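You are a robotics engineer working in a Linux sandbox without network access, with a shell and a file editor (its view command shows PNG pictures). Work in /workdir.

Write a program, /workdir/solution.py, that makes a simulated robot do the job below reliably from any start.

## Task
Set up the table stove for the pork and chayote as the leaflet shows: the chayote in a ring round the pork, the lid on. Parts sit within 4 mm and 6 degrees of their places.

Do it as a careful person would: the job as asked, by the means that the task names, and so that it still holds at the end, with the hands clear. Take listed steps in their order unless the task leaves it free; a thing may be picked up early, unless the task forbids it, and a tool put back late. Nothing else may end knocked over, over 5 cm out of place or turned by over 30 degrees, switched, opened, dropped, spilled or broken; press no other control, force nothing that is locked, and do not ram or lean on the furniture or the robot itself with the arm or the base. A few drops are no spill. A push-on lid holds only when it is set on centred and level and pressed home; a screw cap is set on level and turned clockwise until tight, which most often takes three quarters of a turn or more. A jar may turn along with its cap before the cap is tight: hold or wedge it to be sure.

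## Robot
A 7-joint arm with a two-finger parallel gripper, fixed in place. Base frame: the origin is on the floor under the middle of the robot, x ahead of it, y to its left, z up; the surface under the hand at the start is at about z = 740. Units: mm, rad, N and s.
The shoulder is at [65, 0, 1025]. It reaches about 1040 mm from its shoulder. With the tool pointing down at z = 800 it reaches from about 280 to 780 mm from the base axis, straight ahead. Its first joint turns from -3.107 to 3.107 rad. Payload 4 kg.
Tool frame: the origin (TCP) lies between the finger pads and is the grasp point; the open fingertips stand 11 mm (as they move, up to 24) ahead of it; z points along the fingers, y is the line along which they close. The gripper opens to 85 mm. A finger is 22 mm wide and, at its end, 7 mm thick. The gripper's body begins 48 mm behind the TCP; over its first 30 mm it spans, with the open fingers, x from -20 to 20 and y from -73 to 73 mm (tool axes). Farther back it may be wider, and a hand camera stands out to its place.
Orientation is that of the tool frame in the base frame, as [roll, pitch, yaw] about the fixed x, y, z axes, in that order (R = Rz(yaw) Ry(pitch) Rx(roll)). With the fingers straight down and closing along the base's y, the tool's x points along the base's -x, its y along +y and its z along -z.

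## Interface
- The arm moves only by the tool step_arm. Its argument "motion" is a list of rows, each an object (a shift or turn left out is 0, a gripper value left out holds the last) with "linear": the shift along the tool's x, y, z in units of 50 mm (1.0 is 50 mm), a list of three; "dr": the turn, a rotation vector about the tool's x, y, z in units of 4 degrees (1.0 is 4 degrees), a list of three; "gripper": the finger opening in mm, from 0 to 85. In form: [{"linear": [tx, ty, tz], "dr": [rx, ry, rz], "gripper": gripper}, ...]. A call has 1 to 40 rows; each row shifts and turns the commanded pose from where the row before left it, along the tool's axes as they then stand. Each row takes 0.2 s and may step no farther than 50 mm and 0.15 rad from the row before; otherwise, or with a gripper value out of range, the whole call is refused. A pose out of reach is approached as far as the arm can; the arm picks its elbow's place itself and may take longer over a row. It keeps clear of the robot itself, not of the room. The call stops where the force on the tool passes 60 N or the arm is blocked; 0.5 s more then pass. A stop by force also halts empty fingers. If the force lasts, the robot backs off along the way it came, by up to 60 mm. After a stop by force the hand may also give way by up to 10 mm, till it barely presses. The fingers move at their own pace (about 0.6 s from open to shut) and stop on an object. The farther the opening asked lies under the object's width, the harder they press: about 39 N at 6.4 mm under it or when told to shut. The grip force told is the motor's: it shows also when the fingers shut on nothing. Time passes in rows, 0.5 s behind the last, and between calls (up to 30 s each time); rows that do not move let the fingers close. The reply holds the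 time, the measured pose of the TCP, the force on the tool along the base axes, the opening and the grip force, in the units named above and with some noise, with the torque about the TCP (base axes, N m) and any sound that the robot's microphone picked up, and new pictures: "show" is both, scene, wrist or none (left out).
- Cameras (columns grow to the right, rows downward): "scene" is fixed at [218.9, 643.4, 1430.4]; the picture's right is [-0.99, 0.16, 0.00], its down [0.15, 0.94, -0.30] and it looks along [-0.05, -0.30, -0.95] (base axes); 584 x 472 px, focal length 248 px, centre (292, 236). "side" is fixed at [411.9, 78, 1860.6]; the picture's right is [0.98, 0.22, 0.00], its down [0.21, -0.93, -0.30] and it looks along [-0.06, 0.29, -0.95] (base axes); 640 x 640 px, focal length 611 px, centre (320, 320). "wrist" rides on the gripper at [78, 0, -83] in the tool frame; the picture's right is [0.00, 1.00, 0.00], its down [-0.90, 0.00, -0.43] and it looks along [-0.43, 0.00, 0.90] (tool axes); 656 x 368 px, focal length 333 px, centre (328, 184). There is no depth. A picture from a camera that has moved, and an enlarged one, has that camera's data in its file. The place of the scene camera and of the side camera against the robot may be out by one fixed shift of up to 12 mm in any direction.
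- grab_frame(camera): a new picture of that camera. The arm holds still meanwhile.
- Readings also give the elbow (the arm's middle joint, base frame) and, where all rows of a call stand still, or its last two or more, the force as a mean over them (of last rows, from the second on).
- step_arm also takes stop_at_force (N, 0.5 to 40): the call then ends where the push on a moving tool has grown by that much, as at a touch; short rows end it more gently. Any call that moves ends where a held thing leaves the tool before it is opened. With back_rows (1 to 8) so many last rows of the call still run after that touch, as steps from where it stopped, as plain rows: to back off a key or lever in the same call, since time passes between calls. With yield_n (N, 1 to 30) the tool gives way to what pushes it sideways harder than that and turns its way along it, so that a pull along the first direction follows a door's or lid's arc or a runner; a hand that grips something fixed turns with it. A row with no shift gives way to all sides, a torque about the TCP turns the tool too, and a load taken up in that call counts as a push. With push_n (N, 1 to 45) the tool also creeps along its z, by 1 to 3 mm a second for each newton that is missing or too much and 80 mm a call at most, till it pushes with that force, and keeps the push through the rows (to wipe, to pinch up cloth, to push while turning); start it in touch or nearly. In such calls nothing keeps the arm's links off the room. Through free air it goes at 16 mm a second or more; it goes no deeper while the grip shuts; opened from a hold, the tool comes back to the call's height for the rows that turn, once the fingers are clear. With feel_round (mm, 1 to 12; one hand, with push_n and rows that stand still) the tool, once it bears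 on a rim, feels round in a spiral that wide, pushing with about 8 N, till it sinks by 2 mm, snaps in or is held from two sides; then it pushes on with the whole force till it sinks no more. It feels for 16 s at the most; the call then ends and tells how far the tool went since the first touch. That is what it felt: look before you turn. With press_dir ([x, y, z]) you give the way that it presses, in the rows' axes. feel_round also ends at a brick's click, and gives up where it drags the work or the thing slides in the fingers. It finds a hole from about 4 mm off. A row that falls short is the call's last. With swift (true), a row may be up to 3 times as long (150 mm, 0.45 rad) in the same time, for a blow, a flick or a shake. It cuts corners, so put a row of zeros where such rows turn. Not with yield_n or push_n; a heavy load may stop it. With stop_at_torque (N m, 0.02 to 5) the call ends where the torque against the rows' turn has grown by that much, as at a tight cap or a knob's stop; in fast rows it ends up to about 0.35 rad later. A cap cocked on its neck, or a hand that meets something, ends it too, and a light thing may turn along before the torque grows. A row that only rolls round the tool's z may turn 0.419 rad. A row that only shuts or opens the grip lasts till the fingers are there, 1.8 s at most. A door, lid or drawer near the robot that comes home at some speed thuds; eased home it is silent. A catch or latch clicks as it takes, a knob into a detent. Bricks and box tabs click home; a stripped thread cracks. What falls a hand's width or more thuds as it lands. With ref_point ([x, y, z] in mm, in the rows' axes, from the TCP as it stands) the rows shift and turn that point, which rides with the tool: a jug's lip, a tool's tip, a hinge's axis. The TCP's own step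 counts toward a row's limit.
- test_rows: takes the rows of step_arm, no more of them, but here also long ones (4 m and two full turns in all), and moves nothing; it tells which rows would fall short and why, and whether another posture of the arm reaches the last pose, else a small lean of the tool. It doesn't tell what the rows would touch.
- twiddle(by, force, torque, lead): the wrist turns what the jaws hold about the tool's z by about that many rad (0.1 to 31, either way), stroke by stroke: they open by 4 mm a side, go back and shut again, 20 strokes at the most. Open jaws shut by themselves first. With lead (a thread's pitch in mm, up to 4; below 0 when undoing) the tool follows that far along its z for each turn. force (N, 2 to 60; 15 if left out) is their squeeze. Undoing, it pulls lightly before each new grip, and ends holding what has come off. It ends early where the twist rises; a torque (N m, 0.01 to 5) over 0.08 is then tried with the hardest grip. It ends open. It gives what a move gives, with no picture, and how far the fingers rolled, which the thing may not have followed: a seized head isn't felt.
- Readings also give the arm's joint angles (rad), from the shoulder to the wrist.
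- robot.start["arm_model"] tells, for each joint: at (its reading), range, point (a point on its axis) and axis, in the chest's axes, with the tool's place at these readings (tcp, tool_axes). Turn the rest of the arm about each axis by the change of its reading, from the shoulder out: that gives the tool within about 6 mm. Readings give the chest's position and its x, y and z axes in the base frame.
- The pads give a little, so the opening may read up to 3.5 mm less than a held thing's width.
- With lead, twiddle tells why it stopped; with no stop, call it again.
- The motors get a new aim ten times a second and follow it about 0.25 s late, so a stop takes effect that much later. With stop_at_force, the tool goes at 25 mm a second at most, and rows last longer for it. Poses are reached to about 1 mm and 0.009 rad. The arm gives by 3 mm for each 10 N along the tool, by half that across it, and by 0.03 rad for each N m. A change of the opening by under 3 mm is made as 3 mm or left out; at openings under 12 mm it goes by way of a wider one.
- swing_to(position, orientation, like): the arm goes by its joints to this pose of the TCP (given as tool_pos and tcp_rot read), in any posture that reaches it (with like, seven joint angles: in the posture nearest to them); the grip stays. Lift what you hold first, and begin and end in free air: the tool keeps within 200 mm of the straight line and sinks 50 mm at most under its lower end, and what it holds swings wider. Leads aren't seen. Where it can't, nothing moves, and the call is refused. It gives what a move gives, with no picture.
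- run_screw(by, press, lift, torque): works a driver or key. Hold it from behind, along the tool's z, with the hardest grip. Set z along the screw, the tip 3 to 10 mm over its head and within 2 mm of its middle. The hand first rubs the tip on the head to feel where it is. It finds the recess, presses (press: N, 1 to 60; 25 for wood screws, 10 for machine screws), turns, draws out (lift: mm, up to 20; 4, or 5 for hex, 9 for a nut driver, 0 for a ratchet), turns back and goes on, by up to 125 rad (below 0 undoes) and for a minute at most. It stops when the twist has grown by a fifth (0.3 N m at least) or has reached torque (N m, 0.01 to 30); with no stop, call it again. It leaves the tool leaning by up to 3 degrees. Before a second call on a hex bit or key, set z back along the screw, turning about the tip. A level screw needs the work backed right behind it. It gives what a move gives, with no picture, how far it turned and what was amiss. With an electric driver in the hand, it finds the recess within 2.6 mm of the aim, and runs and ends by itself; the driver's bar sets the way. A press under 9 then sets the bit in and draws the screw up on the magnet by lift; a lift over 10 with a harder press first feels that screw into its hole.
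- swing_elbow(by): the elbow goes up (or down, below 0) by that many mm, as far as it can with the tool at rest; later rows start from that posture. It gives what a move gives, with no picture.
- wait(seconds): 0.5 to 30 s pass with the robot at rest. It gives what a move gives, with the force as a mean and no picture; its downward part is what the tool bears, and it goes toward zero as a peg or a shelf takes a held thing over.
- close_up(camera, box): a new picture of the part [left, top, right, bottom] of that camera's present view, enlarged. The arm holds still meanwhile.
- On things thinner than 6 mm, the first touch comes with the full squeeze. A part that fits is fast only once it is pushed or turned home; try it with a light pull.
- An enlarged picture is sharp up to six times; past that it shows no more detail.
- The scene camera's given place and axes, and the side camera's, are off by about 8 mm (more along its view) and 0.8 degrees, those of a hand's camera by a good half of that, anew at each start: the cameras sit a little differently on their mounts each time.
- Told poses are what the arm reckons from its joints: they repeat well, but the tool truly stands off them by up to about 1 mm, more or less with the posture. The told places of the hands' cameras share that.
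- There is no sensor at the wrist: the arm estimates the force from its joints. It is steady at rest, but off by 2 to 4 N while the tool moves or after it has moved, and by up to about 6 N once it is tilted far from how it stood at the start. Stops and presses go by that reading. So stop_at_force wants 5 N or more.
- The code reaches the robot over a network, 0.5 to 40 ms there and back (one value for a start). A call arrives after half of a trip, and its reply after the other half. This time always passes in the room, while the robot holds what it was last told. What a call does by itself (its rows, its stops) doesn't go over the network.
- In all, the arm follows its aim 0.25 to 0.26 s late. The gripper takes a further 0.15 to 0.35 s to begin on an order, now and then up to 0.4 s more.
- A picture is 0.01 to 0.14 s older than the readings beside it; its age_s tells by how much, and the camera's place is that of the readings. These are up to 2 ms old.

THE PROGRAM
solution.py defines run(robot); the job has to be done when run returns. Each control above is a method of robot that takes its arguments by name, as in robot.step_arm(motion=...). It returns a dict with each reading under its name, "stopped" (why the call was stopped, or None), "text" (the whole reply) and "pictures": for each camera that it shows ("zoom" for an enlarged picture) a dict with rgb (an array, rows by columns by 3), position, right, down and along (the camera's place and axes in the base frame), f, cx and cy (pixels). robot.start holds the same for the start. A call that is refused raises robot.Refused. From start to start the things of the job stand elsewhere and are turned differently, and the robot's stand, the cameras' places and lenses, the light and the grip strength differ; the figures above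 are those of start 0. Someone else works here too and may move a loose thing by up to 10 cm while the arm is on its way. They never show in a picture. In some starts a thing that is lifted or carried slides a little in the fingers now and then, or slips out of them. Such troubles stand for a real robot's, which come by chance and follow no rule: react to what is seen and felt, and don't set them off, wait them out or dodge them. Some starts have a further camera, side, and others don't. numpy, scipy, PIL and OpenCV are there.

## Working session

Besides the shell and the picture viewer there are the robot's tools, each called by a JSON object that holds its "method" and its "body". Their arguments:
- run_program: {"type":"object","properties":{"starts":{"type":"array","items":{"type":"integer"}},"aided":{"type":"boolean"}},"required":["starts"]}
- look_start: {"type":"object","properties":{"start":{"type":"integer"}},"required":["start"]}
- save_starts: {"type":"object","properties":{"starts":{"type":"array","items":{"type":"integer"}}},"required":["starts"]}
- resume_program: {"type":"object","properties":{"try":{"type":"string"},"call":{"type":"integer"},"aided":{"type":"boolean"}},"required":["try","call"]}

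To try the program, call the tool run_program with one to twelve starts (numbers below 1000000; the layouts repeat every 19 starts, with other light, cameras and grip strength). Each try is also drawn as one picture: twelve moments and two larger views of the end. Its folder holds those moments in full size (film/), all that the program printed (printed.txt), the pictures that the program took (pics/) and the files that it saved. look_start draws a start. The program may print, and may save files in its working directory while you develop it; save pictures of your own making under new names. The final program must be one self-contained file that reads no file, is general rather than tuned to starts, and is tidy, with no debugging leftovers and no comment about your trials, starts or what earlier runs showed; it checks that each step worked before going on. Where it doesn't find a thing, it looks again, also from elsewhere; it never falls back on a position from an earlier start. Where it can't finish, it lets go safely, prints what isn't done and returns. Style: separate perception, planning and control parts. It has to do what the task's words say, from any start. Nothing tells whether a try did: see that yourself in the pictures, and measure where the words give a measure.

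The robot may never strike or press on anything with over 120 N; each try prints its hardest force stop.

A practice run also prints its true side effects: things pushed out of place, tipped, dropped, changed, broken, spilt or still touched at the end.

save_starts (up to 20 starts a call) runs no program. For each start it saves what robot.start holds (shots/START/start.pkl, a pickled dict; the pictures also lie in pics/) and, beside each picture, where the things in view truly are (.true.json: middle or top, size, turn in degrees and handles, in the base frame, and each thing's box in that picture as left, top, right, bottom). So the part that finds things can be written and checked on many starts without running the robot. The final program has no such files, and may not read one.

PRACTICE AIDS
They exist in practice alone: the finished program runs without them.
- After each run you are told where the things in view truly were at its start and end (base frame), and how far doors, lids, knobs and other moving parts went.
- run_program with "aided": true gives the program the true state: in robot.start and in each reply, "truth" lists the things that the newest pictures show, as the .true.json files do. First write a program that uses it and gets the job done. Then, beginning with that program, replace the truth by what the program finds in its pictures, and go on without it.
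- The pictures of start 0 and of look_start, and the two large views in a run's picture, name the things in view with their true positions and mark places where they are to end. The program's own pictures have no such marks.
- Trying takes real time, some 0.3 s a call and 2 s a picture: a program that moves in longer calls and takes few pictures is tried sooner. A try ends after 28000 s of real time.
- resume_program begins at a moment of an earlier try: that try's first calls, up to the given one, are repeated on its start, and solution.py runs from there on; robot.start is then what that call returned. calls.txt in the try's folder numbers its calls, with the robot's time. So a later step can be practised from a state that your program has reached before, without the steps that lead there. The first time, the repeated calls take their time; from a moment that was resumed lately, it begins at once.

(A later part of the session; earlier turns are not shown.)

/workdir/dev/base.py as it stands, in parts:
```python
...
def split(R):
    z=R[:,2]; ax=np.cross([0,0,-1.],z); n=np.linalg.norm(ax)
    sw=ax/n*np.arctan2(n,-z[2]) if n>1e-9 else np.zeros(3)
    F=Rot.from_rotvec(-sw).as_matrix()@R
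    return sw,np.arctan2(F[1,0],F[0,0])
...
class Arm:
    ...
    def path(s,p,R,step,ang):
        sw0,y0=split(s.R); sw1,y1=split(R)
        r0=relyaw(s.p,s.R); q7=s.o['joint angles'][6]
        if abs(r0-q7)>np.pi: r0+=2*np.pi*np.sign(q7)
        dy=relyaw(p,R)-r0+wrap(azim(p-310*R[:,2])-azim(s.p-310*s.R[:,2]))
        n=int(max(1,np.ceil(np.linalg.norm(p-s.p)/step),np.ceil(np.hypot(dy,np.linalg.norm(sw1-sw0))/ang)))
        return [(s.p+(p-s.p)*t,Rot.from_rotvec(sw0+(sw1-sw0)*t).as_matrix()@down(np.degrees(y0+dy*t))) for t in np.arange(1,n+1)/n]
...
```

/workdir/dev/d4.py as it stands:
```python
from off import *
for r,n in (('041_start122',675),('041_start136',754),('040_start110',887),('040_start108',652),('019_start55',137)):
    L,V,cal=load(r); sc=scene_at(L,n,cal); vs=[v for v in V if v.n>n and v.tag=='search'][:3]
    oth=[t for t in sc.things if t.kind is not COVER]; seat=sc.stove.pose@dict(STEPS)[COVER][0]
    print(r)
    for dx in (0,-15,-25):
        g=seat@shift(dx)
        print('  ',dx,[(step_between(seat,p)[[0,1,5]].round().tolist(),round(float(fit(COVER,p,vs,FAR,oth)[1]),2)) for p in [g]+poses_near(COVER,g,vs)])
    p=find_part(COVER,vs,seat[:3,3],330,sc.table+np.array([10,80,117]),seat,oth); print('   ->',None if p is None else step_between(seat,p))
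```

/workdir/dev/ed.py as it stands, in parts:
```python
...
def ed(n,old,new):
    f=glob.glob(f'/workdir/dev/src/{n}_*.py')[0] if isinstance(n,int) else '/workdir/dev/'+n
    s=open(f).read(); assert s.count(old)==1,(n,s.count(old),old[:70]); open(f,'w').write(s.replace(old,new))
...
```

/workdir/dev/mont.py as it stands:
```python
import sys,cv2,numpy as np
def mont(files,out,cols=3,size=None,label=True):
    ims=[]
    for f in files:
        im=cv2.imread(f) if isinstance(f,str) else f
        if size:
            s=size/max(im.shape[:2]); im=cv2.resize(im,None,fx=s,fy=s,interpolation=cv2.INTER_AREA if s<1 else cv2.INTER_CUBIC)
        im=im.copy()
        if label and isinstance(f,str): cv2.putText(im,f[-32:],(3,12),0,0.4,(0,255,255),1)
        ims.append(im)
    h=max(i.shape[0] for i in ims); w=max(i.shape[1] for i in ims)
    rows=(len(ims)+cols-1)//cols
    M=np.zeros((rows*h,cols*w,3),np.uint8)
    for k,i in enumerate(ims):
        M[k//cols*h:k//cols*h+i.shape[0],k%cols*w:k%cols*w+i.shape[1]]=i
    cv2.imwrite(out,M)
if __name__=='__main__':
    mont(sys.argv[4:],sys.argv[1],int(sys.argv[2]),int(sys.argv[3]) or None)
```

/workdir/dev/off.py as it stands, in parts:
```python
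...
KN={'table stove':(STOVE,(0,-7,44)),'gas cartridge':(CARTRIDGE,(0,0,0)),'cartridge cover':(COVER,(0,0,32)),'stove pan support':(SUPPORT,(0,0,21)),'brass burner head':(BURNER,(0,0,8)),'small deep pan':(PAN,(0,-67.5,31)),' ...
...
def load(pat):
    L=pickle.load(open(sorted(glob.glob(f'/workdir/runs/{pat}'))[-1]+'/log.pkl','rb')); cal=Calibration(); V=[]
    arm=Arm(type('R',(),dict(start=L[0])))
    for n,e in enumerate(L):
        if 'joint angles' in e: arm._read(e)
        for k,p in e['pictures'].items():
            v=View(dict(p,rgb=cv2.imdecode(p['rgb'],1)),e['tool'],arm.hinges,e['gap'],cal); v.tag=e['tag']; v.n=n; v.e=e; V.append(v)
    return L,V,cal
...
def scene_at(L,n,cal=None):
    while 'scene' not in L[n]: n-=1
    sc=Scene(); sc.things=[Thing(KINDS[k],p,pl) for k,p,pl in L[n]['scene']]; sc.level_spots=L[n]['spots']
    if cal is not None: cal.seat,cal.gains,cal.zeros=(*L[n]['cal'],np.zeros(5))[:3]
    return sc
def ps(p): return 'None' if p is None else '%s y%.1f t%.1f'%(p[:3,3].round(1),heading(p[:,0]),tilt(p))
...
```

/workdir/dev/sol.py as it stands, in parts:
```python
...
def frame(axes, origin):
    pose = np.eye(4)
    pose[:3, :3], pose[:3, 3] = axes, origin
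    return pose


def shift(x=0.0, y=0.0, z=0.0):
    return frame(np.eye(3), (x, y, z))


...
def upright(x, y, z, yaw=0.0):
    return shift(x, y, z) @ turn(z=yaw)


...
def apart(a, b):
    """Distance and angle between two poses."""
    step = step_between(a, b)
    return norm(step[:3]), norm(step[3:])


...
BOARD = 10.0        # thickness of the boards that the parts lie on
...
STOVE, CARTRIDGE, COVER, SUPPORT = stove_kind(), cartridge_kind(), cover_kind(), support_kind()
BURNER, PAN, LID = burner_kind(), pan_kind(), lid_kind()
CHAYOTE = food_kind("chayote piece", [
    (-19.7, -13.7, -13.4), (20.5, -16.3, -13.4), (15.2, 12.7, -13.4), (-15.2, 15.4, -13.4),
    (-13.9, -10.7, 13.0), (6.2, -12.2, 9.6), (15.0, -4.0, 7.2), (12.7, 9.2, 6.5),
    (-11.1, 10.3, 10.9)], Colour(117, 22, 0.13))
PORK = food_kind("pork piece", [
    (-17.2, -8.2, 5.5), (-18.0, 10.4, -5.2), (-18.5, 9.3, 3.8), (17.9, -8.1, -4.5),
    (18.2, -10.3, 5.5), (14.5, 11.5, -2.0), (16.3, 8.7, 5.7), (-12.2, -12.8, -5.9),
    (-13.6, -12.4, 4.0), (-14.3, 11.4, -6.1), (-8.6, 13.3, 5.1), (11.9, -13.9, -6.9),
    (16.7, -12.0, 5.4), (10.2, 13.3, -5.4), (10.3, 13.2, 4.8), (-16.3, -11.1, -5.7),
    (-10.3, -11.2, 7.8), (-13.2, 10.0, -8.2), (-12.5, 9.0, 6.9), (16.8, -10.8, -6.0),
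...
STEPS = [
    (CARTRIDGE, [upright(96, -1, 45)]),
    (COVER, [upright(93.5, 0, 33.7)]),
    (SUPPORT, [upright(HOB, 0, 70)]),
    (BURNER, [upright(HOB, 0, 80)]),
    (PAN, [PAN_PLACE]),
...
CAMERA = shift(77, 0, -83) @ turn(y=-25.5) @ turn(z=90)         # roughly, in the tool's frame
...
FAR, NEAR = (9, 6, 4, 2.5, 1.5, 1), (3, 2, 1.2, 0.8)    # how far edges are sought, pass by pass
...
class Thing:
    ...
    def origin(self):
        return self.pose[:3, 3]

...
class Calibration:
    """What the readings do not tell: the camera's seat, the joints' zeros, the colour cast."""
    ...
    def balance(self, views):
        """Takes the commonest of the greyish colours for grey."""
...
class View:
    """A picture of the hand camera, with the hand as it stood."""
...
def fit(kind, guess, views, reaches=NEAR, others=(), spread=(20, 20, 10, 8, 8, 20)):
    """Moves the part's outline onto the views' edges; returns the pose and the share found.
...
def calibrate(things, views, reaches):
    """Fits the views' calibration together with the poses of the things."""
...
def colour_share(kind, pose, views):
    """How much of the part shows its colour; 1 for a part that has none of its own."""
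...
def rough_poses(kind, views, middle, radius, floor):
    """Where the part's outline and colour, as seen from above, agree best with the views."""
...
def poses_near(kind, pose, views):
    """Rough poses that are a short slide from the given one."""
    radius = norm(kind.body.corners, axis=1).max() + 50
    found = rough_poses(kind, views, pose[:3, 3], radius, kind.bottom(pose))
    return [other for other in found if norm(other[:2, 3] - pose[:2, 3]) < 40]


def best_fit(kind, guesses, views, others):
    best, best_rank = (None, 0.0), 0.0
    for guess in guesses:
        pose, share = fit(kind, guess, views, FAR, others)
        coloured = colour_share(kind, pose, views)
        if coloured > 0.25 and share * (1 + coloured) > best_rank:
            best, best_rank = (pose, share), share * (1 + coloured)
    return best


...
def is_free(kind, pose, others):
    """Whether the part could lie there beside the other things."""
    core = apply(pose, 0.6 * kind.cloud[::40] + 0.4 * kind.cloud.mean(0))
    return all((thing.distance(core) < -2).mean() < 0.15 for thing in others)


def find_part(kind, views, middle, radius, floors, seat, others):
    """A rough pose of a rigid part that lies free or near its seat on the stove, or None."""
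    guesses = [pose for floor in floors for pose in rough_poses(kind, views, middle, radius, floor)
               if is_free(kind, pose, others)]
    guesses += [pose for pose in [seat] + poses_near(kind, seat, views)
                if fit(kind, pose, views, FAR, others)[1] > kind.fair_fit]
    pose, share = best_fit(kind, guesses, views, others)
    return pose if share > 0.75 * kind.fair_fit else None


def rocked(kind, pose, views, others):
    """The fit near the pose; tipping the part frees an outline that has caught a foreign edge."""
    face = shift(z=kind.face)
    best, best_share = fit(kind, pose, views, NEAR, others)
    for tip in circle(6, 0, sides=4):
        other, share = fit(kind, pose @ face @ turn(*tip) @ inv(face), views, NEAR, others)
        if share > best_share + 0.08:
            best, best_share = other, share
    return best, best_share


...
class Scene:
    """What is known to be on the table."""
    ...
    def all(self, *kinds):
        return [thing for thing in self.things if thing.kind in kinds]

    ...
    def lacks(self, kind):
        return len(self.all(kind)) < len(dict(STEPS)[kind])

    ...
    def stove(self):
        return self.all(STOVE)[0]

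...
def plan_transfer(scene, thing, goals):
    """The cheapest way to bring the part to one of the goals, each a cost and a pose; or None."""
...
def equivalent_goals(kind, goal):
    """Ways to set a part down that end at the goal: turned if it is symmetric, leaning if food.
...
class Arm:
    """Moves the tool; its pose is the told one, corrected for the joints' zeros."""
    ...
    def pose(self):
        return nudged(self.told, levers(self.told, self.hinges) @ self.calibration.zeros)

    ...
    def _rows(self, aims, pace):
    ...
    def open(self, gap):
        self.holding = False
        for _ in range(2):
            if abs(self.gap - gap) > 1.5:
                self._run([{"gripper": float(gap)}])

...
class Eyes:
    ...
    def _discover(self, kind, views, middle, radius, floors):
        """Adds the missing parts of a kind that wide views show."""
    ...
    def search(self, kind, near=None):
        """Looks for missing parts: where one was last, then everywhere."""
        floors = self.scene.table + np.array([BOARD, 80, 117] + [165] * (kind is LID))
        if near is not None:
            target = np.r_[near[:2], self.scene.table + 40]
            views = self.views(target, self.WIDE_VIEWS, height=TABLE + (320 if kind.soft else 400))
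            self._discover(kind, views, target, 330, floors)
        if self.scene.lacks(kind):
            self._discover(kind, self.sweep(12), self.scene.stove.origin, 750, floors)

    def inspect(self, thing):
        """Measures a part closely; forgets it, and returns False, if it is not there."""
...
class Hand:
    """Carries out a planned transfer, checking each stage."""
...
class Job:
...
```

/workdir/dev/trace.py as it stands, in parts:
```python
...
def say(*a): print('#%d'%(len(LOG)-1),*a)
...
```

View /tmp/a.png

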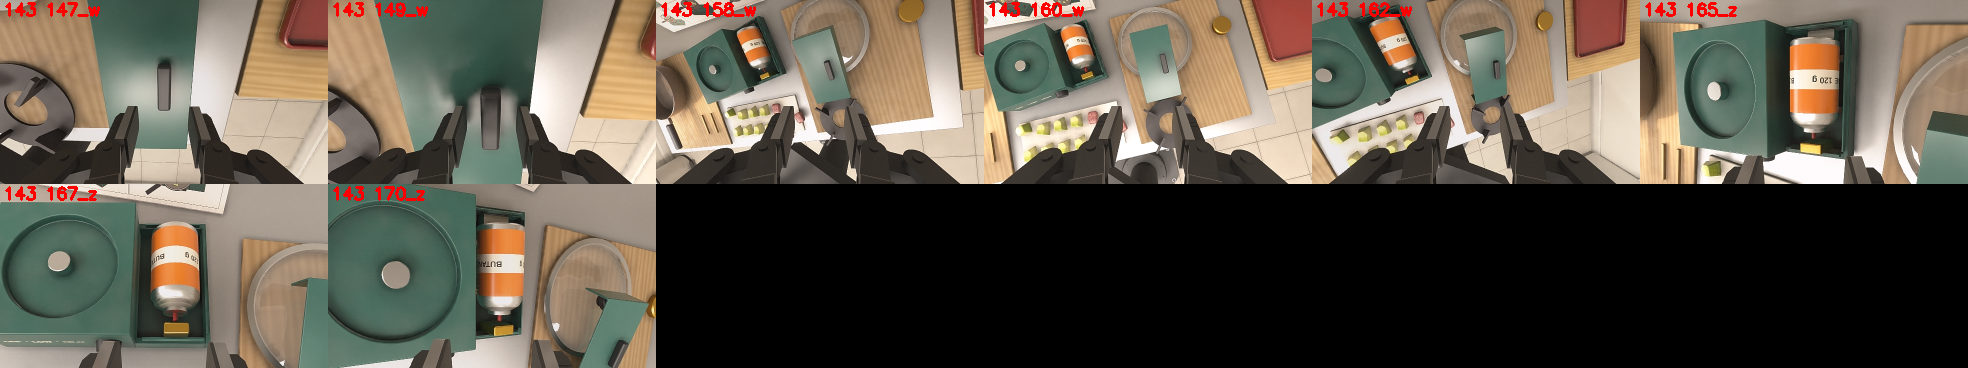

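```bash
cd /workdir/dev; cat > jv.py <<'E'
"""views from the pictures of an unlogged run"""
from off import *
import json
def jviews(run,cal,gap=85):
    V=[]
    for f in sorted(glob.glob(f'/workdir/runs/{run}/pics/*.json')):
        if 'scene' in f or 'side' in f or 'true' in f: continue
        p=json.load(open(f)); p['rgb']=cv2.imread(f[:-4]+'png')[...,::-1]
        cam=frame(Rotation.from_matrix(np.array([p['right'],p['down'],p['along']]).T).as_matrix(),p['position'])
        n=int(f.split('/')[-1][:3]); v=View(p,cam@inv(CAMERA),np.zeros((5,2,3)),gap(n) if callable(gap) else gap,cal); v.n=n; V.append(v)
    return V
def case143():
    cal=Calibration(); V=jviews('043_start143',cal,lambda n:85 if n<120 else 38); cal.balance(V[1:13]); C={k:c for k,c in KN.values()}
    T=lambda k,*a,pl=False:Thing(k,upright(*a)@shift(*-np.array(C[k])),pl)
    sc=Scene(); sc.things=[T(STOVE,341,505,784,-37,pl=True),T(SUPPORT,382,123,771,139),T(BURNER,717,142,758,26),T(PAN,-1,727,781,-45),T(COVER,562,40,782,-43)]
    sv=[v for v in V if 0<v.n<45]; calibrate(sc.things,sv,FAR+NEAR); sc.things.pop()
    sc.things.append(Thing(LID,best_fit(LID,rough_poses(LID,sv,np.array([520,270,750]),200,sc.table+10),sv,[])[0])); sc.things.append(T(CARTRIDGE,422,453,785,-37,pl=True))
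    return sc,V
E
cat > d6.py <<'E'
from jv import *
sc,V=case143(); vs=[v for v in V if 158<=v.n<=162]; print([ps(t.pose) for t in sc.things])
for fl in (10,35,80,117):
    for g in rough_poses(COVER,vs,np.array([480,230,780]),330,sc.table+fl):
        if norm(g[:2,3]-(496,244))<60:
            p,s=fit(COVER,g,vs,FAR,sc.things); print(fl,ps(g),'free',is_free(COVER,g,sc.things),'->',ps(p),round(s,2),'col',round(colour_share(COVER,p,vs),2),is_free(COVER,p,sc.things))
E
python d6.py
```

```text
['[343.8 512.2 738.5] y-37.5 t0.0', '[380.1 124.9 749.1] y138.6 t0.0', '[715.3 143.9 748. ] y22.9 t0.0', '[ 45.3 776.4 748.7] y-45.0 t0.0', '[563.2 289.  748.1] y0.0 t0.2', '[422. 453. 785.] y-37.0 t0.0']
10 [495.  245.  748.5] y-44.0 t0.0 free False -> [500.7 251.3 775.8] y-44.1 t16.9 0.91 col 0.84 True
35 [495.  245.  773.5] y-44.0 t0.0 free True -> [500.7 251.3 775.8] y-44.1 t16.9 0.91 col 0.84 True
80 [495.  239.  818.5] y-48.0 t0.0 free True -> [497.  242.5 811.9] y-46.6 t8.2 0.3 col 0.68 True
117 [480.  254.  855.5] y132.0 t0.0 free True -> [485.6 255.9 853.4] y132.7 t7.0 0.26 col 0.49 True
```

```bash
cd /workdir/dev; cat > d7.py <<'E'
from off import *
from multiprocessing import Pool
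def one(d):
    r=d.split('/')[-1]; L,V,cal=load(r); n=[i for i,e in enumerate(L) if e['tag']=='transfer'][0]; sc=scene_at(L,n,cal)
    vs=[v for v in V if v.tag=='sweep' and v.n<40]; out={}; known=[sc.stove]
    for k in (PAN,COVER,LID,SUPPORT,CARTRIDGE,BURNER):
        t=sc.all(k)[0]; seat=sc.stove.pose@dict(STEPS)[k][0]; res=[0,0,0]
        gs=[seat]+poses_near(k,seat,vs)+[g for f in (10,40,80,117) for g in rough_poses(k,vs,sc.stove.origin,750,sc.table+f)]
        for g in gs:
            p,s=fit(k,g,vs,FAR,known)
            if colour_share(k,p,vs)<=.25: continue
            i=0 if norm(p[:2,3]-t.origin[:2])<40 else 1 if is_free(k,p,known) else 2
            res[i]=max(res[i],s)
        out[k.name]=res; known.append(t)
    return r,out
ds={int(d.split('start')[1])%19:d for d in sorted(d[:-8] for d in glob.glob('/workdir/runs/0*/log.pkl')) if '019'<=d.split('/')[-1][:3]!='038'}
with Pool(4) as P: R=P.map(one,list(ds.values()))
for k in R[0][1]:
    a=np.array([o[k] for r,o in R]); print(k,'true min %.2f | false free max %.2f | false overlapping max %.2f'%(a[:,0].min(),a[:,1].max(),a[:,2].max()),'least lead %.2f'%(a[:,0]-a[:,1:].max(1)).min(),len(a))
E
OMP_NUM_THREADS=1 timeout 570 python d7.py
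```

```text
(no output)
```

```bash
cd /workdir/dev; nproc; free -g | head -2; pgrep -af d7.py
sed -i 's/^    return r,out/    print(r,{k[-5:]:np.round(v,2).tolist() for k,v in out.items()},file=open("\/tmp\/d7.part","a"))\n    return r,out/; s/^from multiprocessing import Pool/from multiprocessing import Pool\ncv2.setNumThreads(1)/; s/Pool(4)/Pool(2,maxtasksperchild=1)/; s/list(ds.values()))/list(ds.values()),1)/' d7.py; rm -f /tmp/d7.part; OMP_NUM_THREADS=1 OPENBLAS_NUM_THREADS=1 nohup python d7.py > /tmp/d7.out 2>&1 &
sleep 240; cat /tmp/d7.part /tmp/d7.out
```

```text
2
               total        used        free      shared  buff/cache   available
Mem:               3           0           3           0           0           3
020_start76 {'pan': [0.73, 0.21, 0.17], 'cover': [0.83, 0.31, 0.52], 'lid': [0.86, 0.37, 0.21], 'pport': [0.72, 0.2, 0.05], 'ridge': [0.85, 0.41, 0.0], ' head': [0.6, 0.0, 0.0]}
042_start136 {'pan': [0.77, 0.27, 0.2], 'cover': [0.85, 0.27, 0.7], 'lid': [0.92, 0.29, 0.26], 'pport': [0.76, 0.22, 0.21], 'ridge': [0.86, 0.39, 0.0], ' head': [0.81, 0.33, 0.57]}
020_start80 {'pan': [0.84, 0.24, 0.22], 'cover': [0.86, 0.32, 0.65], 'lid': [0.91, 0.4, 0.25], 'pport': [0.77, 0.24, 0.18], 'ridge': [0.87, 0.37, 0.0], ' head': [0.81, 0.32, 0.0]}
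020_start82 {'pan': [0.83, 0.27, 0.2], 'cover': [0.86, 0.31, 0.73], 'lid': [0.92, 0.33, 0.18], 'pport': [0.75, 0.2, 0.0], 'ridge': [0.86, 0.45, 0.0], ' head': [0.57, 0.29, 0.0]}
```

```bash
cd /workdir/dev; pkill -f d7.py; cat > /tmp/e.py <<'E'
import sys; sys.path.insert(0,'/workdir/dev')
from ed import *
s=open('/workdir/dev/src/3_perception.py').read()
a=s.index('def find_part('); b=s.index('def rocked(')
s=s[:a]+'''def find_part(kind, views, middle, radius, floors, seat, others):
    """A rough pose of a rigid part that lies free or near its seat on the stove, or None."""
    def plausible(pose, share):
        if is_free(kind, pose, others):
            return share > 0.75 * kind.fair_fit
        return share > kind.fair_fit and apart(pose, seat)[0] < 50

    guesses = [seat] + poses_near(kind, seat, views)
    for floor in floors:
        guesses += rough_poses(kind, views, middle, radius, floor)
    return best_fit(kind, guesses, views, others, plausible)[0]


'''+s[b:]
open('/workdir/dev/src/3_perception.py','w').write(s)
ed(3,'def best_fit(kind, guesses, views, others):','def best_fit(kind, guesses, views, others, plausible=lambda pose, share: True):')
ed(3,'if coloured > 0.25 and share * (1 + coloured) > best_rank:','if coloured > 0.25 and share * (1 + coloured) > best_rank and plausible(pose, share):')
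ed(5,'[BOARD, 80, 117]','[BOARD, 45, 80, 117]')
ed(5,'''            self._discover(kind, views, target, 330, floors)
''','''            self._discover(kind, views, target, 330, floors)
            if not kind.soft and not self.scene.lacks(kind):
                self.inspect(self.scene.all(kind)[0])
''')
E
python /tmp/e.py
cat > drop.py <<'E'
# ---- dev: the robot itself lets each kind go once on the way, to practise the recovery; fewer food places
_carry=Hand._carry; _rows=Arm._rows; _init=Job.__init__; DROPPED=set(); DROP=[None]; RNG=[None]
def _dropping_rows(arm,aims,pace):
    rows=_rows(arm,aims,pace)
    if DROP[0]:
        k=int(DROP[0][0]*(len(rows)-3)); rows=rows[:k+4]+[{"linear":[0,0,0]}]*2; rows[k]=dict(rows[k],gripper=float(DROP[0][1])); DROP[0]=None
    return rows
def _dropping_carry(h,plan,*a):
    k=plan.thing.kind
    if k not in DROPPED and not plan.is_hop:
        DROPPED.add(k)
        if RNG[0].random()<(0.35 if k is CARTRIDGE else 0.75): DROP[0]=(RNG[0].uniform(0.1,0.95),plan.grasp.opening); say('!! DROP',k.name,'%.2f'%DROP[0][0])
    _carry(h,plan,*a)
def _short(j,robot):
    _init(j,robot); RNG[0]=np.random.default_rng(int(np.sum(robot.start['pictures']['wrist']['rgb'],dtype=np.int64)))
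    food=[p for p in j.places if p.kind is CHAYOTE][2:]+[p for p in j.places if p.kind is PORK][1:]
    j.places=[p for p in j.places if p not in food]
Hand._carry=_dropping_carry; Arm._rows=_dropping_rows; Job.__init__=_short
E
python build.py logwrap.py trace.py drop.py; awk 'length>100' sol.py
cat > d6.py <<'E'
from jv import *
sc,V=case143(); seat=sc.stove.pose@dict(STEPS)[COVER][0]
for lo,hi,m,r in ((158,162,np.array([480,230,780]),330),(172,197,sc.stove.origin,750)):
    vs=[v for v in V if lo<=v.n<=hi]; t=time.time(); p=find_part(COVER,vs,m,r,sc.table+np.array([10,45,80,117]),seat,sc.things); print(ps(p),round(time.time()-t,1))
c=Thing(COVER,p); sc.things.append(c); pl=plan_transfer(sc,c,equivalent_goals(COVER,seat)); print(pl and (pl.cost,pl.grasp.width))
E
python d6.py; python d4.py | grep -e '->'
```

```text
[500.7 251.3 775.8] y-44.1 t16.9 6.3
[501.1 251.1 774.7] y-44.1 t16.4 28.9
(np.float64(1.734410970165919), 14)
   -> [12.6  0.6  1.  -0.4  0.1  0.3]
   -> [13.   0.5  0.8 -0.1  0.1  0.5]
   -> None
   -> [ 1.2  0.4 -0.1 -0.2  0.1  0.1]
   -> [ 75.  -38.9  -6.1  10.7  -4.5  -6.4]
```

{"method": "run_program", "body": {"starts": [143,0,2,3,5,120,145,149], "aided": true}}

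```text
start 143: the program ran to its end; ended at 685 s after 369 calls; force stops 0; side effects: none; picture: runs/044_start143/film.png
truly, at the start (base frame, mm): table stove middle [341.0, 505.0, 784.0], turned -37.0 degrees; gas cartridge middle [22.0, 538.0, 783.0], turned -45.0 degrees; cartridge cover middle [562.0, 40.0, 782.0], turned -43.0 degrees; stove pan support middle [382.0, 123.0, 771.0], turned 139.0 degrees; brass burner head middle [717.0, 142.0, 758.0], turned 26.0 degrees; small deep pan middle [-1.0, 727.0, 781.0], turned -45.0 degrees; raw chayote piece middle [142.0, 475.0, 764.0], turned 154.0 degrees; raw chayote piece middle [95.0, 417.0, 764.0], turned 53.0 degrees; raw chayote piece middle [175.0, 428.0, 764.0], turned 37.0 degrees; raw chayote piece middle [130.0, 383.0, 764.0], turned 45.0 degrees; raw chayote piece middle [209.0, 393.0, 764.0], turned 53.0 degrees; raw chayote piece middle [164.0, 348.0, 764.0], turned 37.0 degrees; raw chayote piece middle [244.0, 359.0, 764.0], turned 45.0 degrees; raw chayote piece middle [199.0, 313.0, 764.0], turned 53.0 degrees; pork collar piece middle [278.0, 324.0, 759.0], turned 37.0 degrees; pork collar piece middle [209.0, 240.0, 753.0], turned 138.0 degrees
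truly, at the end (base frame, mm): table stove middle [341.0, 505.0, 784.0], turned -37.0 degrees; gas cartridge middle [421.0, 453.0, 785.0], turned -37.0 degrees; cartridge cover middle [420.0, 455.0, 806.0], turned -37.0 degrees; stove pan support middle [306.0, 542.0, 831.0], turned -128.0 degrees; brass burner head middle [393.0, 461.0, 832.0], turned 82.0 degrees; small deep pan middle [-1.0, 727.0, 781.0], turned -45.0 degrees; raw chayote piece middle [142.0, 475.0, 764.0], turned 153.0 degrees; raw chayote piece middle [95.0, 417.0, 764.0], turned 53.0 degrees; raw chayote piece middle [175.0, 428.0, 764.0], turned 37.0 degrees; raw chayote piece middle [130.0, 383.0, 764.0], turned 45.0 degrees; raw chayote piece middle [209.0, 393.0, 764.0], turned 53.0 degrees; raw chayote piece middle [164.0, 348.0, 764.0], turned 37.0 degrees; raw chayote piece middle [244.0, 359.0, 764.0], turned 45.0 degrees; raw chayote piece middle [199.0, 313.0, 764.0], turned 53.0 degrees; pork collar piece middle [253.0, 304.0, 759.0], turned 37.0 degrees; pork collar piece middle [209.0, 240.0, 753.0], turned 138.0 degrees

start 0: the program ran to its end; ended at 818 s after 389 calls; force stops 0; side effects: none; picture: runs/044_start0/film.png
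truly, at the start (base frame, mm): table stove middle [347.0, 575.0, 784.0], turned -40.0 degrees; gas cartridge middle [48.0, 615.0, 783.0], turned -45.0 degrees; cartridge cover middle [572.0, 73.0, 777.0], turned -29.0 degrees; stove pan support middle [434.0, 199.0, 771.0], turned 28.0 degrees; brass burner head middle [684.0, 215.0, 758.0], turned 13.0 degrees; small deep pan middle [26.0, 804.0, 781.0], turned -45.0 degrees; raw chayote piece middle [149.0, 562.0, 764.0], turned -48.0 degrees; raw chayote piece middle [95.0, 488.0, 764.0], turned 53.0 degrees; raw chayote piece middle [175.0, 499.0, 764.0], turned 37.0 degrees; raw chayote piece middle [130.0, 453.0, 764.0], turned 45.0 degrees; raw chayote piece middle [209.0, 464.0, 764.0], turned 53.0 degrees; raw chayote piece middle [164.0, 419.0, 764.0], turned 37.0 degrees; raw chayote piece middle [244.0, 429.0, 764.0], turned 45.0 degrees; raw chayote piece middle [339.0, 334.0, 762.0], turned -40.0 degrees; pork collar piece middle [276.0, 382.0, 759.0], turned 80.0 degrees; pork collar piece middle [225.0, 333.0, 759.0], turned 152.0 degrees
truly, at the end (base frame, mm): table stove middle [347.0, 575.0, 784.0], turned -40.0 degrees; gas cartridge middle [425.0, 519.0, 785.0], turned -40.0 degrees; cartridge cover middle [679.0, 110.0, 773.0], turned 161.0 degrees; stove pan support middle [434.0, 199.0, 771.0], turned 28.0 degrees; brass burner head middle [685.0, 215.0, 758.0], turned 13.0 degrees; small deep pan middle [26.0, 804.0, 781.0], turned -45.0 degrees; raw chayote piece middle [149.0, 562.0, 764.0], turned -48.0 degrees; raw chayote piece middle [95.0, 488.0, 764.0], turned 53.0 degrees; raw chayote piece middle [175.0, 499.0, 764.0], turned 37.0 degrees; raw chayote piece middle [130.0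, 453.0, 764.0], turned 45.0 degrees; raw chayote piece middle [209.0, 464.0, 764.0], turned 53.0 degrees; raw chayote piece middle [164.0, 419.0, 764.0], turned 37.0 degrees; raw chayote piece middle [244.0, 429.0, 764.0], turned 45.0 degrees; raw chayote piece middle [339.0, 334.0, 762.0], turned -40.0 degrees; pork collar piece middle [276.0, 382.0, 759.0], turned 80.0 degrees; pork collar piece middle [225.0, 333.0, 759.0], turned 152.0 degrees

start 2: the program ran to its end; ended at 656 s after 369 calls; force stops 0; side effects: none; picture: runs/044_start2/film.png
truly, at the start (base frame, mm): table stove middle [434.0, 568.0, 784.0], turned -42.0 degrees; gas cartridge middle [90.0, 608.0, 783.0], turned -44.0 degrees; cartridge cover middle [709.0, 124.0, 782.0], turned -45.0 degrees; stove pan support middle [434.0, 216.0, 771.0], turned -45.0 degrees; brass burner head middle [809.0, 286.0, 758.0], turned -32.0 degrees; small deep pan middle [66.0, 797.0, 781.0], turned -44.0 degrees; raw chayote piece middle [211.0, 533.0, 764.0], turned 45.0 degrees; raw chayote piece middle [315.0, 276.0, 761.0], turned -16.0 degrees; raw chayote piece middle [246.0, 499.0, 764.0], turned 37.0 degrees; raw chayote piece middle [200.0, 453.0, 764.0], turned 45.0 degrees; raw chayote piece middle [167.0, 498.0, 764.0], turned -34.0 degrees; raw chayote piece middle [235.0, 419.0, 764.0], turned 37.0 degrees; raw chayote piece middle [351.0, 461.0, 760.0], turned -134.0 degrees; raw chayote piece middle [269.0, 384.0, 764.0], turned 53.0 degrees; pork collar piece middle [349.0, 394.0, 759.0], turned 37.0 degrees; pork collar piece middle [304.0, 349.0, 759.0], turned 45.0 degrees
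truly, at the end (base frame, mm): table stove middle [434.0, 568.0, 784.0], turned -42.0 degrees; gas cartridge middle [511.0, 509.0, 785.0], turned -42.0 degrees; cartridge cover middle [508.0, 510.0, 806.0], turned -42.0 degrees; stove pan support middle [402.0, 608.0, 831.0], turned 48.0 degrees; brass burner head middle [771.0, 408.0, 757.0], turned -58.0 degrees; small deep pan middle [66.0, 797.0, 781.0], turned -45.0 degrees; raw chayote piece middle [211.0, 533.0, 764.0], turned 45.0 degrees; raw chayote piece middle [315.0, 276.0, 761.0], turned -16.0 degrees; raw chayote piece middle [246.0, 499.0, 764.0], turned 37.0 degrees; raw chayote piece middle [200.0, 453.0, 764.0], turned 45.0 degrees; raw chayote piece middle [167.0, 498.0, 764.0], turned -34.0 degrees; raw chayote piece middle [235.0, 419.0, 764.0], turned 37.0 degrees; raw chayote piece middle [351.0, 461.0, 760.0], turned -134.0 degrees; raw chayote piece middle [269.0, 384.0, 764.0], turned 53.0 degrees; pork collar piece middle [349.0, 394.0, 759.0], turned 37.0 degrees; pork collar piece middle [304.0, 349.0, 759.0], turned 45.0 degrees

start 3: the program ran to its end; ended at 1099 s after 576 calls; force stops 0; side effects: none; picture: runs/044_start3/film.png
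truly, at the start (base frame, mm): table stove middle [568.0, 111.0, 784.0], turned -90.0 degrees; gas cartridge middle [361.0, 369.0, 783.0], turned -86.0 degrees; cartridge cover middle [451.0, -411.0, 779.0], turned -174.0 degrees; stove pan support middle [355.0, -161.0, 771.0], turned -89.0 degrees; brass burner head middle [587.0, -409.0, 756.0], turned 59.0 degrees; small deep pan middle [469.0, 525.0, 781.0], turned -86.0 degrees; raw chayote piece middle [360.0, 232.0, 764.0], turned 1.0 degrees; raw chayote piece middle [296.0, 231.0, 764.0], turned 9.0 degrees; raw chayote piece middle [382.0, 164.0, 764.0], turned 94.0 degrees; raw chayote piece middle [297.0, 182.0, 764.0], turned 2.0 degrees; raw chayote piece middle [370.0, -51.0, 764.0], turned -170.0 degrees; raw chayote piece middle [298.0, 133.0, 764.0], turned -6.0 degrees; raw chayote piece middle [364.0, 86.0, 764.0], turned 2.0 degrees; raw chayote piece middle [300.0, 84.0, 764.0], turned 9.0 degrees; pork collar piece middle [364.0, 37.0, 759.0], turned -7.0 degrees; pork collar piece middle [300.0, 35.0, 759.0], turned 2.0 degrees
truly, at the end (base frame, mm): table stove middle [568.0, 111.0, 784.0], turned -90.0 degrees; gas cartridge middle [575.0, 16.0, 785.0], turned -90.0 degrees; cartridge cover middle [575.0, 19.0, 806.0], turned -90.0 degrees; stove pan support middle [577.0, 162.0, 831.0], turned 0.0 degrees; brass burner head middle [576.0, 162.0, 828.0], turned 131.0 degrees; small deep pan middle [532.0, 215.0, 883.0], turned -140.0 degrees; raw chayote piece middle [623.0, 210.0, 871.0], turned 134.0 degrees; raw chayote piece middle [296.0, 231.0, 764.0], turned 9.0 degrees; raw chayote piece middle [382.0, 164.0, 764.0], turned 94.0 degrees; raw chayote piece middle [297.0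, 182.0, 764.0], turned 2.0 degrees; raw chayote piece middle [376.0, -37.0, 764.0], turned -165.0 degrees; raw chayote piece middle [298.0, 133.0, 764.0], turned -6.0 degrees; raw chayote piece middle [644.0, 162.0, 871.0], turned 90.0 degrees; raw chayote piece middle [300.0, 84.0, 764.0], turned 9.0 degrees; pork collar piece middle [320.0, -49.0, 755.0], turned 94.0 degrees; pork collar piece middle [605.0, 162.0, 866.0], turned 89.0 degrees

start 5: the program ran to its end; ended at 1344 s after 646 calls; force stops 0; side effects: none; picture: runs/044_start5/film.png
truly, at the start (base frame, mm): table stove middle [317.0, 553.0, 784.0], turned -42.0 degrees; gas cartridge middle [174.0, 714.0, 783.0], turned -48.0 degrees; cartridge cover middle [554.0, 64.0, 782.0], turned -53.0 degrees; stove pan support middle [374.0, 158.0, 771.0], turned -10.0 degrees; brass burner head middle [673.0, 153.0, 756.0], turned 112.0 degrees; small deep pan middle [-10.0, 768.0, 781.0], turned -45.0 degrees; raw chayote piece middle [105.0, 498.0, 764.0], turned 45.0 degrees; raw chayote piece middle [60.0, 452.0, 764.0], turned 53.0 degrees; raw chayote piece middle [140.0, 463.0, 764.0], turned 37.0 degrees; raw chayote piece middle [94.0, 418.0, 764.0], turned 45.0 degrees; raw chayote piece middle [174.0, 429.0, 764.0], turned 53.0 degrees; raw chayote piece middle [129.0, 383.0, 764.0], turned 37.0 degrees; raw chayote piece middle [209.0, 394.0, 764.0], turned 45.0 degrees; raw chayote piece middle [163.0, 349.0, 764.0], turned 53.0 degrees; pork collar piece middle [322.0, 343.0, 753.0], turned 134.0 degrees; pork collar piece middle [274.0, 312.0, 759.0], turned -116.0 degrees
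truly, at the end (base frame, mm): table stove middle [317.0, 553.0, 784.0], turned -42.0 degrees; gas cartridge middle [393.0, 493.0, 785.0], turned -42.0 degrees; cartridge cover middle [391.0, 496.0, 806.0], turned -42.0 degrees; stove pan support middle [285.0, 592.0, 831.0], turned 48.0 degrees; brass burner head middle [285.0, 592.0, 828.0], turned -156.0 degrees; small deep pan middle [216.0, 595.0, 883.0], turned -91.0 degrees; raw chayote piece middle [105.0, 498.0, 764.0], turned 45.0 degrees; raw chayote piece middle [357.0, 228.0, 760.0], turned 161.0 degrees; raw chayote piece middle [112.0, 462.0, 764.0], turned 45.0 degrees; raw chayote piece middle [328.0, 642.0, 871.0], turned 137.0 degrees; raw chayote piece middle [174.0, 429.0, 764.0], turned 53.0 degrees; raw chayote piece middle [279.0, 661.0, 871.0], turned -177.0 degrees; raw chayote piece middle [209.0, 394.0, 764.0], turned 45.0 degrees; raw chayote piece middle [163.0, 349.0, 764.0], turned 53.0 degrees; pork collar piece middle [301.0, 613.0, 866.0], turned 138.0 degrees; pork collar piece middle [192.0, 502.0, 749.0], turned 174.0 degrees

start 120: the program ran to its end; ended at 1203 s after 609 calls; force stops 0; side effects: none; picture: runs/044_start120/film.png
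truly, at the start (base frame, mm): table stove middle [372.0, 494.0, 784.0], turned -43.0 degrees; gas cartridge middle [28.0, 543.0, 783.0], turned -43.0 degrees; cartridge cover middle [556.0, 18.0, 782.0], turned -48.0 degrees; stove pan support middle [417.0, 149.0, 771.0], turned -48.0 degrees; brass burner head middle [735.0, 173.0, 758.0], turned -116.0 degrees; small deep pan middle [1.0, 731.0, 781.0], turned -43.0 degrees; raw chayote piece middle [138.0, 458.0, 764.0], turned 46.0 degrees; raw chayote piece middle [68.0, 408.0, 764.0], turned -117.0 degrees; raw chayote piece middle [174.0, 425.0, 764.0], turned 38.0 degrees; raw chayote piece middle [129.0, 378.0, 764.0], turned 46.0 degrees; raw chayote piece middle [209.0, 391.0, 764.0], turned 54.0 degrees; raw chayote piece middle [165.0, 345.0, 764.0], turned 38.0 degrees; raw chayote piece middle [244.0, 357.0, 764.0], turned 47.0 degrees; raw chayote piece middle [208.0, 256.0, 764.0], turned 179.0 degrees; pork collar piece middle [279.0, 323.0, 759.0], turned 38.0 degrees; pork collar piece middle [342.0, 292.0, 759.0], turned -42.0 degrees
truly, at the end (base frame, mm): table stove middle [372.0, 494.0, 784.0], turned -43.0 degrees; gas cartridge middle [447.0, 434.0, 785.0], turned -43.0 degrees; cartridge cover middle [446.0, 435.0, 806.0], turned -43.0 degrees; stove pan support middle [341.0, 534.0, 831.0], turned -43.0 degrees; brass burner head middle [340.0, 533.0, 828.0], turned -76.0 degrees; small deep pan middle [273.0, 537.0, 883.0], turned -93.0 degrees; raw chayote piece middle [138.0, 458.0, 764.0], turned 46.0 degrees; raw chayote piece middle [339.0, 600.0, 871.0], turned -180.0 degrees; raw chayote piece middle [174.0, 425.0, 764.0], turned 38.0 degrees; raw chayote piece middle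 [129.0, 378.0, 764.0], turned 46.0 degrees; raw chayote piece middle [387.0, 583.0, 871.0], turned 137.0 degrees; raw chayote piece middle [165.0, 345.0, 764.0], turned 38.0 degrees; raw chayote piece middle [732.0, 162.0, 764.0], turned -6.0 degrees; raw chayote piece middle [208.0, 256.0, 764.0], turned 179.0 degrees; pork collar piece middle [359.0, 553.0, 866.0], turned 135.0 degrees; pork collar piece middle [206.0, -94.0, 55.0], turned -101.0 degrees

start 145: the program ran to its end; ended at 675 s after 342 calls; force stops 0; side effects: none; picture: runs/044_start145/film.png
truly, at the start (base frame, mm): table stove middle [393.0, 471.0, 784.0], turned -46.0 degrees; gas cartridge middle [66.0, 508.0, 783.0], turned -46.0 degrees; cartridge cover middle [629.0, -44.0, 780.0], turned 112.0 degrees; stove pan support middle [443.0, 139.0, 771.0], turned -45.0 degrees; brass burner head middle [810.0, 214.0, 758.0], turned -123.0 degrees; small deep pan middle [49.0, 697.0, 781.0], turned -46.0 degrees; raw chayote piece middle [167.0, 420.0, 764.0], turned 50.0 degrees; raw chayote piece middle [127.0, 370.0, 764.0], turned 58.0 degrees; raw chayote piece middle [205.0, 388.0, 764.0], turned 42.0 degrees; raw chayote piece middle [164.0, 339.0, 764.0], turned 50.0 degrees; raw chayote piece middle [242.0, 357.0, 764.0], turned 58.0 degrees; raw chayote piece middle [202.0, 308.0, 764.0], turned 42.0 degrees; raw chayote piece middle [339.0, 310.0, 764.0], turned 147.0 degrees; raw chayote piece middle [239.0, 277.0, 764.0], turned 58.0 degrees; pork collar piece middle [314.0, 210.0, 759.0], turned -82.0 degrees; pork collar piece middle [277.0, 245.0, 759.0], turned 51.0 degrees
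truly, at the end (base frame, mm): table stove middle [393.0, 471.0, 784.0], turned -46.0 degrees; gas cartridge middle [464.0, 406.0, 785.0], turned -47.0 degrees; cartridge cover middle [463.0, 408.0, 806.0], turned -46.0 degrees; stove pan support middle [364.0, 511.0, 831.0], turned 44.0 degrees; brass burner head middle [679.0, 402.0, 748.0], turned -126.0 degrees; small deep pan middle [49.0, 697.0, 781.0], turned -46.0 degrees; raw chayote piece middle [167.0, 420.0, 764.0], turned 50.0 degrees; raw chayote piece middle [126.0, 370.0, 764.0], turned 58.0 degrees; raw chayote piece middle [205.0, 389.0, 764.0], turned 42.0 degrees; raw chayote piece middle [164.0, 339.0, 764.0], turned 50.0 degrees; raw chayote piece middle [242.0, 357.0, 764.0], turned 58.0 degrees; raw chayote piece middle [202.0, 308.0, 764.0], turned 42.0 degrees; raw chayote piece middle [339.0, 310.0, 764.0], turned 147.0 degrees; raw chayote piece middle [239.0, 277.0, 764.0], turned 58.0 degrees; pork collar piece middle [314.0, 210.0, 759.0], turned -82.0 degrees; pork collar piece middle [277.0, 245.0, 759.0], turned 51.0 degrees

start 149: the program ran to its end; ended at 1732 s after 852 calls; force stops 0; side effects: none; picture: runs/044_start149/film.png
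truly, at the start (base frame, mm): table stove middle [571.0, 251.0, 784.0], turned -90.0 degrees; gas cartridge middle [358.0, 524.0, 783.0], turned -91.0 degrees; cartridge cover middle [399.0, -245.0, 782.0], turned -92.0 degrees; stove pan support middle [291.0, -29.0, 771.0], turned -96.0 degrees; brass burner head middle [564.0, -245.0, 758.0], turned -10.0 degrees; small deep pan middle [637.0, 640.0, 781.0], turned 79.0 degrees; raw chayote piece middle [381.0, 374.0, 764.0], turned 3.0 degrees; raw chayote piece middle [318.0, 381.0, 764.0], turned -161.0 degrees; raw chayote piece middle [384.0, 325.0, 764.0], turned -5.0 degrees; raw chayote piece middle [320.0, 322.0, 764.0], turned 3.0 degrees; raw chayote piece middle [386.0, 276.0, 764.0], turned 11.0 degrees; raw chayote piece middle [322.0, 273.0, 764.0], turned -5.0 degrees; raw chayote piece middle [389.0, 228.0, 764.0], turned 3.0 degrees; raw chayote piece middle [332.0, 183.0, 764.0], turned -85.0 degrees; pork collar piece middle [391.0, 179.0, 759.0], turned -5.0 degrees; pork collar piece middle [310.0, 124.0, 759.0], turned 61.0 degrees
truly, at the end (base frame, mm): table stove middle [571.0, 250.0, 784.0], turned -90.0 degrees; gas cartridge middle [579.0, 153.0, 785.0], turned -90.0 degrees; cartridge cover middle [579.0, 151.0, 806.0], turned -90.0 degrees; stove pan support middle [577.0, 299.0, 831.0], turned 93.0 degrees; brass burner head middle [577.0, 300.0, 828.0], turned 37.0 degrees; small deep pan middle [535.0, 364.0, 883.0], turned -138.0 degrees; raw chayote piece middle [381.0, 374.0, 764.0], turned 3.0 degrees; raw chayote piece middle [625.0, 357.0, 871.0], turned 134.0 degrees; raw chayote piece middle [384.0, 325.0, 764.0], turned -5.0 degrees; raw chayote piece middle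 [320.0, 322.0, 764.0], turned 3.0 degrees; raw chayote piece middle [647.0, 309.0, 871.0], turned 92.0 degrees; raw chayote piece middle [322.0, 273.0, 764.0], turned -5.0 degrees; raw chayote piece middle [454.0, 150.0, 753.0], turned 118.0 degrees; raw chayote piece middle [332.0, 183.0, 764.0], turned -85.0 degrees; pork collar piece middle [459.0, 106.0, 749.0], turned -54.0 degrees; pork collar piece middle [607.0, 308.0, 866.0], turned 90.0 degrees
```

```bash
cd /workdir/dev
for s in 0 143 2 145; do echo == $s; awk '/DROP/{b=""} {b=b"\n"$0} END{print b}' ../runs/044_start$s/dev.txt | grep -v "stands\|^$" | sed -E 's/ +/ /g; s/cartridge //; s/stopped in row.*//' | cut -c1-140 | head -13; tail -2 ../runs/044_start$s/dev.txt | head -1 | cut -c1-40,70-; done; grep -h -A4 "DROP" ../runs/044*/dev.txt | grep "find_part" | sed -E 's/ +/ /g; s/.*find_part //; s/\[.*tilt/tilt/' | tr '\n' ';'
```

```text
== 0
#138 !! DROP cover 0.34
#139 !! transfer raised Slipped() None 38.4 0.0
#141 !! search cover [530.7 224.7 929. ]
#147 find_part cover 0.38 [703.8 54.5 740.5] y-110.7 t9.4 ERR [ 28.6 -59.3 -0.9] yaw 88.3 tilt 9/171
#154 !! inspect LOST cover [23] [703.8 54.5 740.5] y-110.7 t9.4 ERR [ 28.6 -59.3 -0.9] yaw 88.3 tilt 9/171
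#179 find_part cover 0.46 [678.8 112.1 753.8] y-19.1 t6.6 ERR [ 0.1 -1.7 12.6] yaw 179.9 tilt 7/171
#185 inspect cover [69] [678.3 112.2 755.2] y161.3 t8.6 ERR [ 0.9 -2.4 13.9] yaw 0.2 tilt 9/171
#185 TRANSFER cover cost 1.2/0.0 w 14.0 open 38 lean 9/0 reach 634/647 [19. 0. 77.2] 55.0
#188 glance cartrid 0.53 [ 0.2 0.8 0.1 -1.3 0.1 -0.3]
#190 glance cartrid 0.40 [ 0.8 0. -0.9 -0.2 -0.2 -0.1]
#191 close 0.0 -> 0.0 28.8
#192 !! transfer raised Blocked('the fingers missed the part') None 38.0 0.0
#201 inspect cover [69] [678.4 112.2 755.2] y161.3 t8.7 ERR [ 1. -2.5 13.9] yaw 0.3 tilt 9/171
Not done: cartridge cover, pan support, ce, pork piece, lid (a cartridge cover would not go into its place).
== 143
#266 !! DROP burner head 0.79
#267 !! transfer raised Slipped() None 72.4 0.2
#269 !! search burner head [342.8 508.2 902. ]
#275 find_part burner head 0.61 [393. 461.8 822.5] y-0.0 t0.8 ERR [ 1.1 0.1 -1.5] yaw -0.1 tilt 1/0
#281 inspect burner head [92] [393. 461.7 823.7] y-0.0 t0.0 ERR [ 1. -0. -0.3] yaw -0.1 tilt 0/0
#287 inspect cover [88] [419.4 455.3 774. ] y142.6 t0.0 ERR [ 0.4 -0.4 -0. ] yaw 179.5 tilt 0/0
#294 inspect pan support [49] [305.6 542.7 809.9] y142.2 t0.0 ERR [ 0.7 0.2 -0.1] yaw 0.1 tilt 0/0
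#301 inspect cover [64] [419.4 455.3 774.2] y142.9 t0.6 ERR [ 0.6 -0.2 0.2] yaw 179.8 tilt 1/0
#301 NOPLAN cover [419.4 455.3 774.2] y142.9 t0.6 1 0.1s
#301 NOPLAN cover [419.4 455.3 774.2] y142.9 t0.6 0 0.0s
#307 inspect cover [87] [419.5 455.7 774. ] y142.6 t0.0 ERR [ 0.5 -0. -0. ] yaw 179.5 tilt 0/0
#307 NOPLAN cover [419.5 455.7 774. ] y142.6 t0.0 1 0.1s
#307 NOPLAN cover [419.5 455.7 774. ] y142.6 t0.0 0 0.0s
Not done: cartridge cover, burner head, e, lid (a cartridge cover would not go into its place).
== 2
#261 !! DROP burner head 0.37
#262 !! transfer raised Slipped() None 72.4 0.1
#264 !! search burner head [621.1 414.8 902.9]
#270 find_part burner head 0.70 [768.9 407.2 748.8] y-2.1 t21.9 ERR [ 0.9 -0.1 -0.7] yaw -0.2 tilt 22/20
#276 inspect burner head [85] [768.9 407.5 749.5] y-1.4 t20.5 ERR [ 0.5 0.4 -0.1] yaw 0.5 tilt 20/20
#283 inspect cover [84] [507.8 511.3 774. ] y-41.9 t0.2 ERR [0.5 0.6 0. ] yaw 0.0 tilt 0/0
#290 inspect pan support [55] [400.8 608.3 811. ] y48.2 t0.0 ERR [-0.2 -0.3 1. ] yaw 0.1 tilt 0/0
#297 inspect burner head [87] [768.6 407.4 749.7] y-1.5 t20.6 ERR [0.3 0.2 0.2] yaw 0.4 tilt 21/20
#297 NOPLAN burner head [768.6 407.4 749.7] y-1.5 t20.6 24 0.0s
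#297 NOPLAN burner head [768.6 407.4 749.7] y-1.5 t20.6 9 0.0s
#303 inspect burner head [86] [768.8 407.5 749.4] y-1.4 t20.5 ERR [ 0.4 0.4 -0.1] yaw 0.5 tilt 21/20
#303 NOPLAN burner head [768.8 407.5 749.4] y-1.4 t20.5 24 0.0s
#303 NOPLAN burner head [768.8 407.5 749.4] y-1.4 t20.5 9 0.0s
Not done: burner head, pan, chayote piechead would not go into its place).
== 145
#234 !! DROP burner head 0.38
#235 !! transfer raised Slipped() None 72.4 0.1
#237 !! search burner head [596.9 343.9 902.8]
#243 find_part burner head 0.60 [678.1 403.2 740.9] y0.7 t13.8 ERR [ 0.4 -1. 0.7] yaw -0.4 tilt 14/0
#249 inspect burner head [83] [678.6 402.6 740. ] y0.0 t0.0 ERR [-0.1 0.1 -0. ] yaw -0.0 tilt 0/0
#256 inspect cover [83] [462.7 409.1 773.9] y-45.8 t0.0 ERR [ 0.1 0.7 -0.1] yaw 0.2 tilt 0/0
#263 inspect pan support [59] [363.7 511.7 810.3] y133.7 t0.0 ERR [0.2 0.5 0.3] yaw -0.3 tilt 0/0
#270 inspect burner head [79] [678.7 402.6 739.6] y0.0 t0.0 ERR [ 0. 0.1 -0.4] yaw -0.0 tilt 0/0
#270 NOPLAN burner head [678.7 402.6 739.6] y0.0 t0.0 24 1.6s
#270 NOPLAN burner head [678.7 402.6 739.6] y0.0 t0.0 21 1.6s
#276 inspect burner head [84] [678.8 402.2 740. ] y0.0 t0.0 ERR [ 0.1 -0.3 -0. ] yaw -0.0 tilt 0/0
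#276 NOPLAN burner head [678.8 402.2 740. ] y0.0 t0.0 24 1.6s
#276 NOPLAN burner head [678.8 402.2 740. ] y0.0 t0.0 21 1.6s
Not done: burner head, pan, chayote piechead would not go into its place).
cartridge cover 0.38 tilt 9/171;gas cartridge 0.94 tilt 8/40;pan support 0.00 None ;pan support 0.00 None ;cartridge cover 0.92 tilt 28/28;pan support 0.68 tilt 13/13;burner head 0.61 tilt 1/0;pan support 0.75 tilt 0/0;burner head 0.60 tilt 14/0;cartridge cover 0.86 tilt 23/25;burner head 0.64 tilt 3/0;pan 0.70 tilt 1/0;lid 0.00 None ;lid 0.00 None ;gas cartridge 0.81 tilt 0/12;pan support 0.66 tilt 1/1;burner head 0.70 tilt 22/20;cartridge cover 0.91 tilt 13/13;pan support 0.77 tilt 7/7;lid 0.45 [ 557. -102.9 788.8] y0.0 t16.9 ;cartridge cover 0.89 tilt 9/10;pan support 0.76 tilt 0/0;burner head 0.62 tilt 1/0;lid 0.00 None ;lid 0.45 [423.5 405.6 773.7] y0.7 t13.8 ;
```

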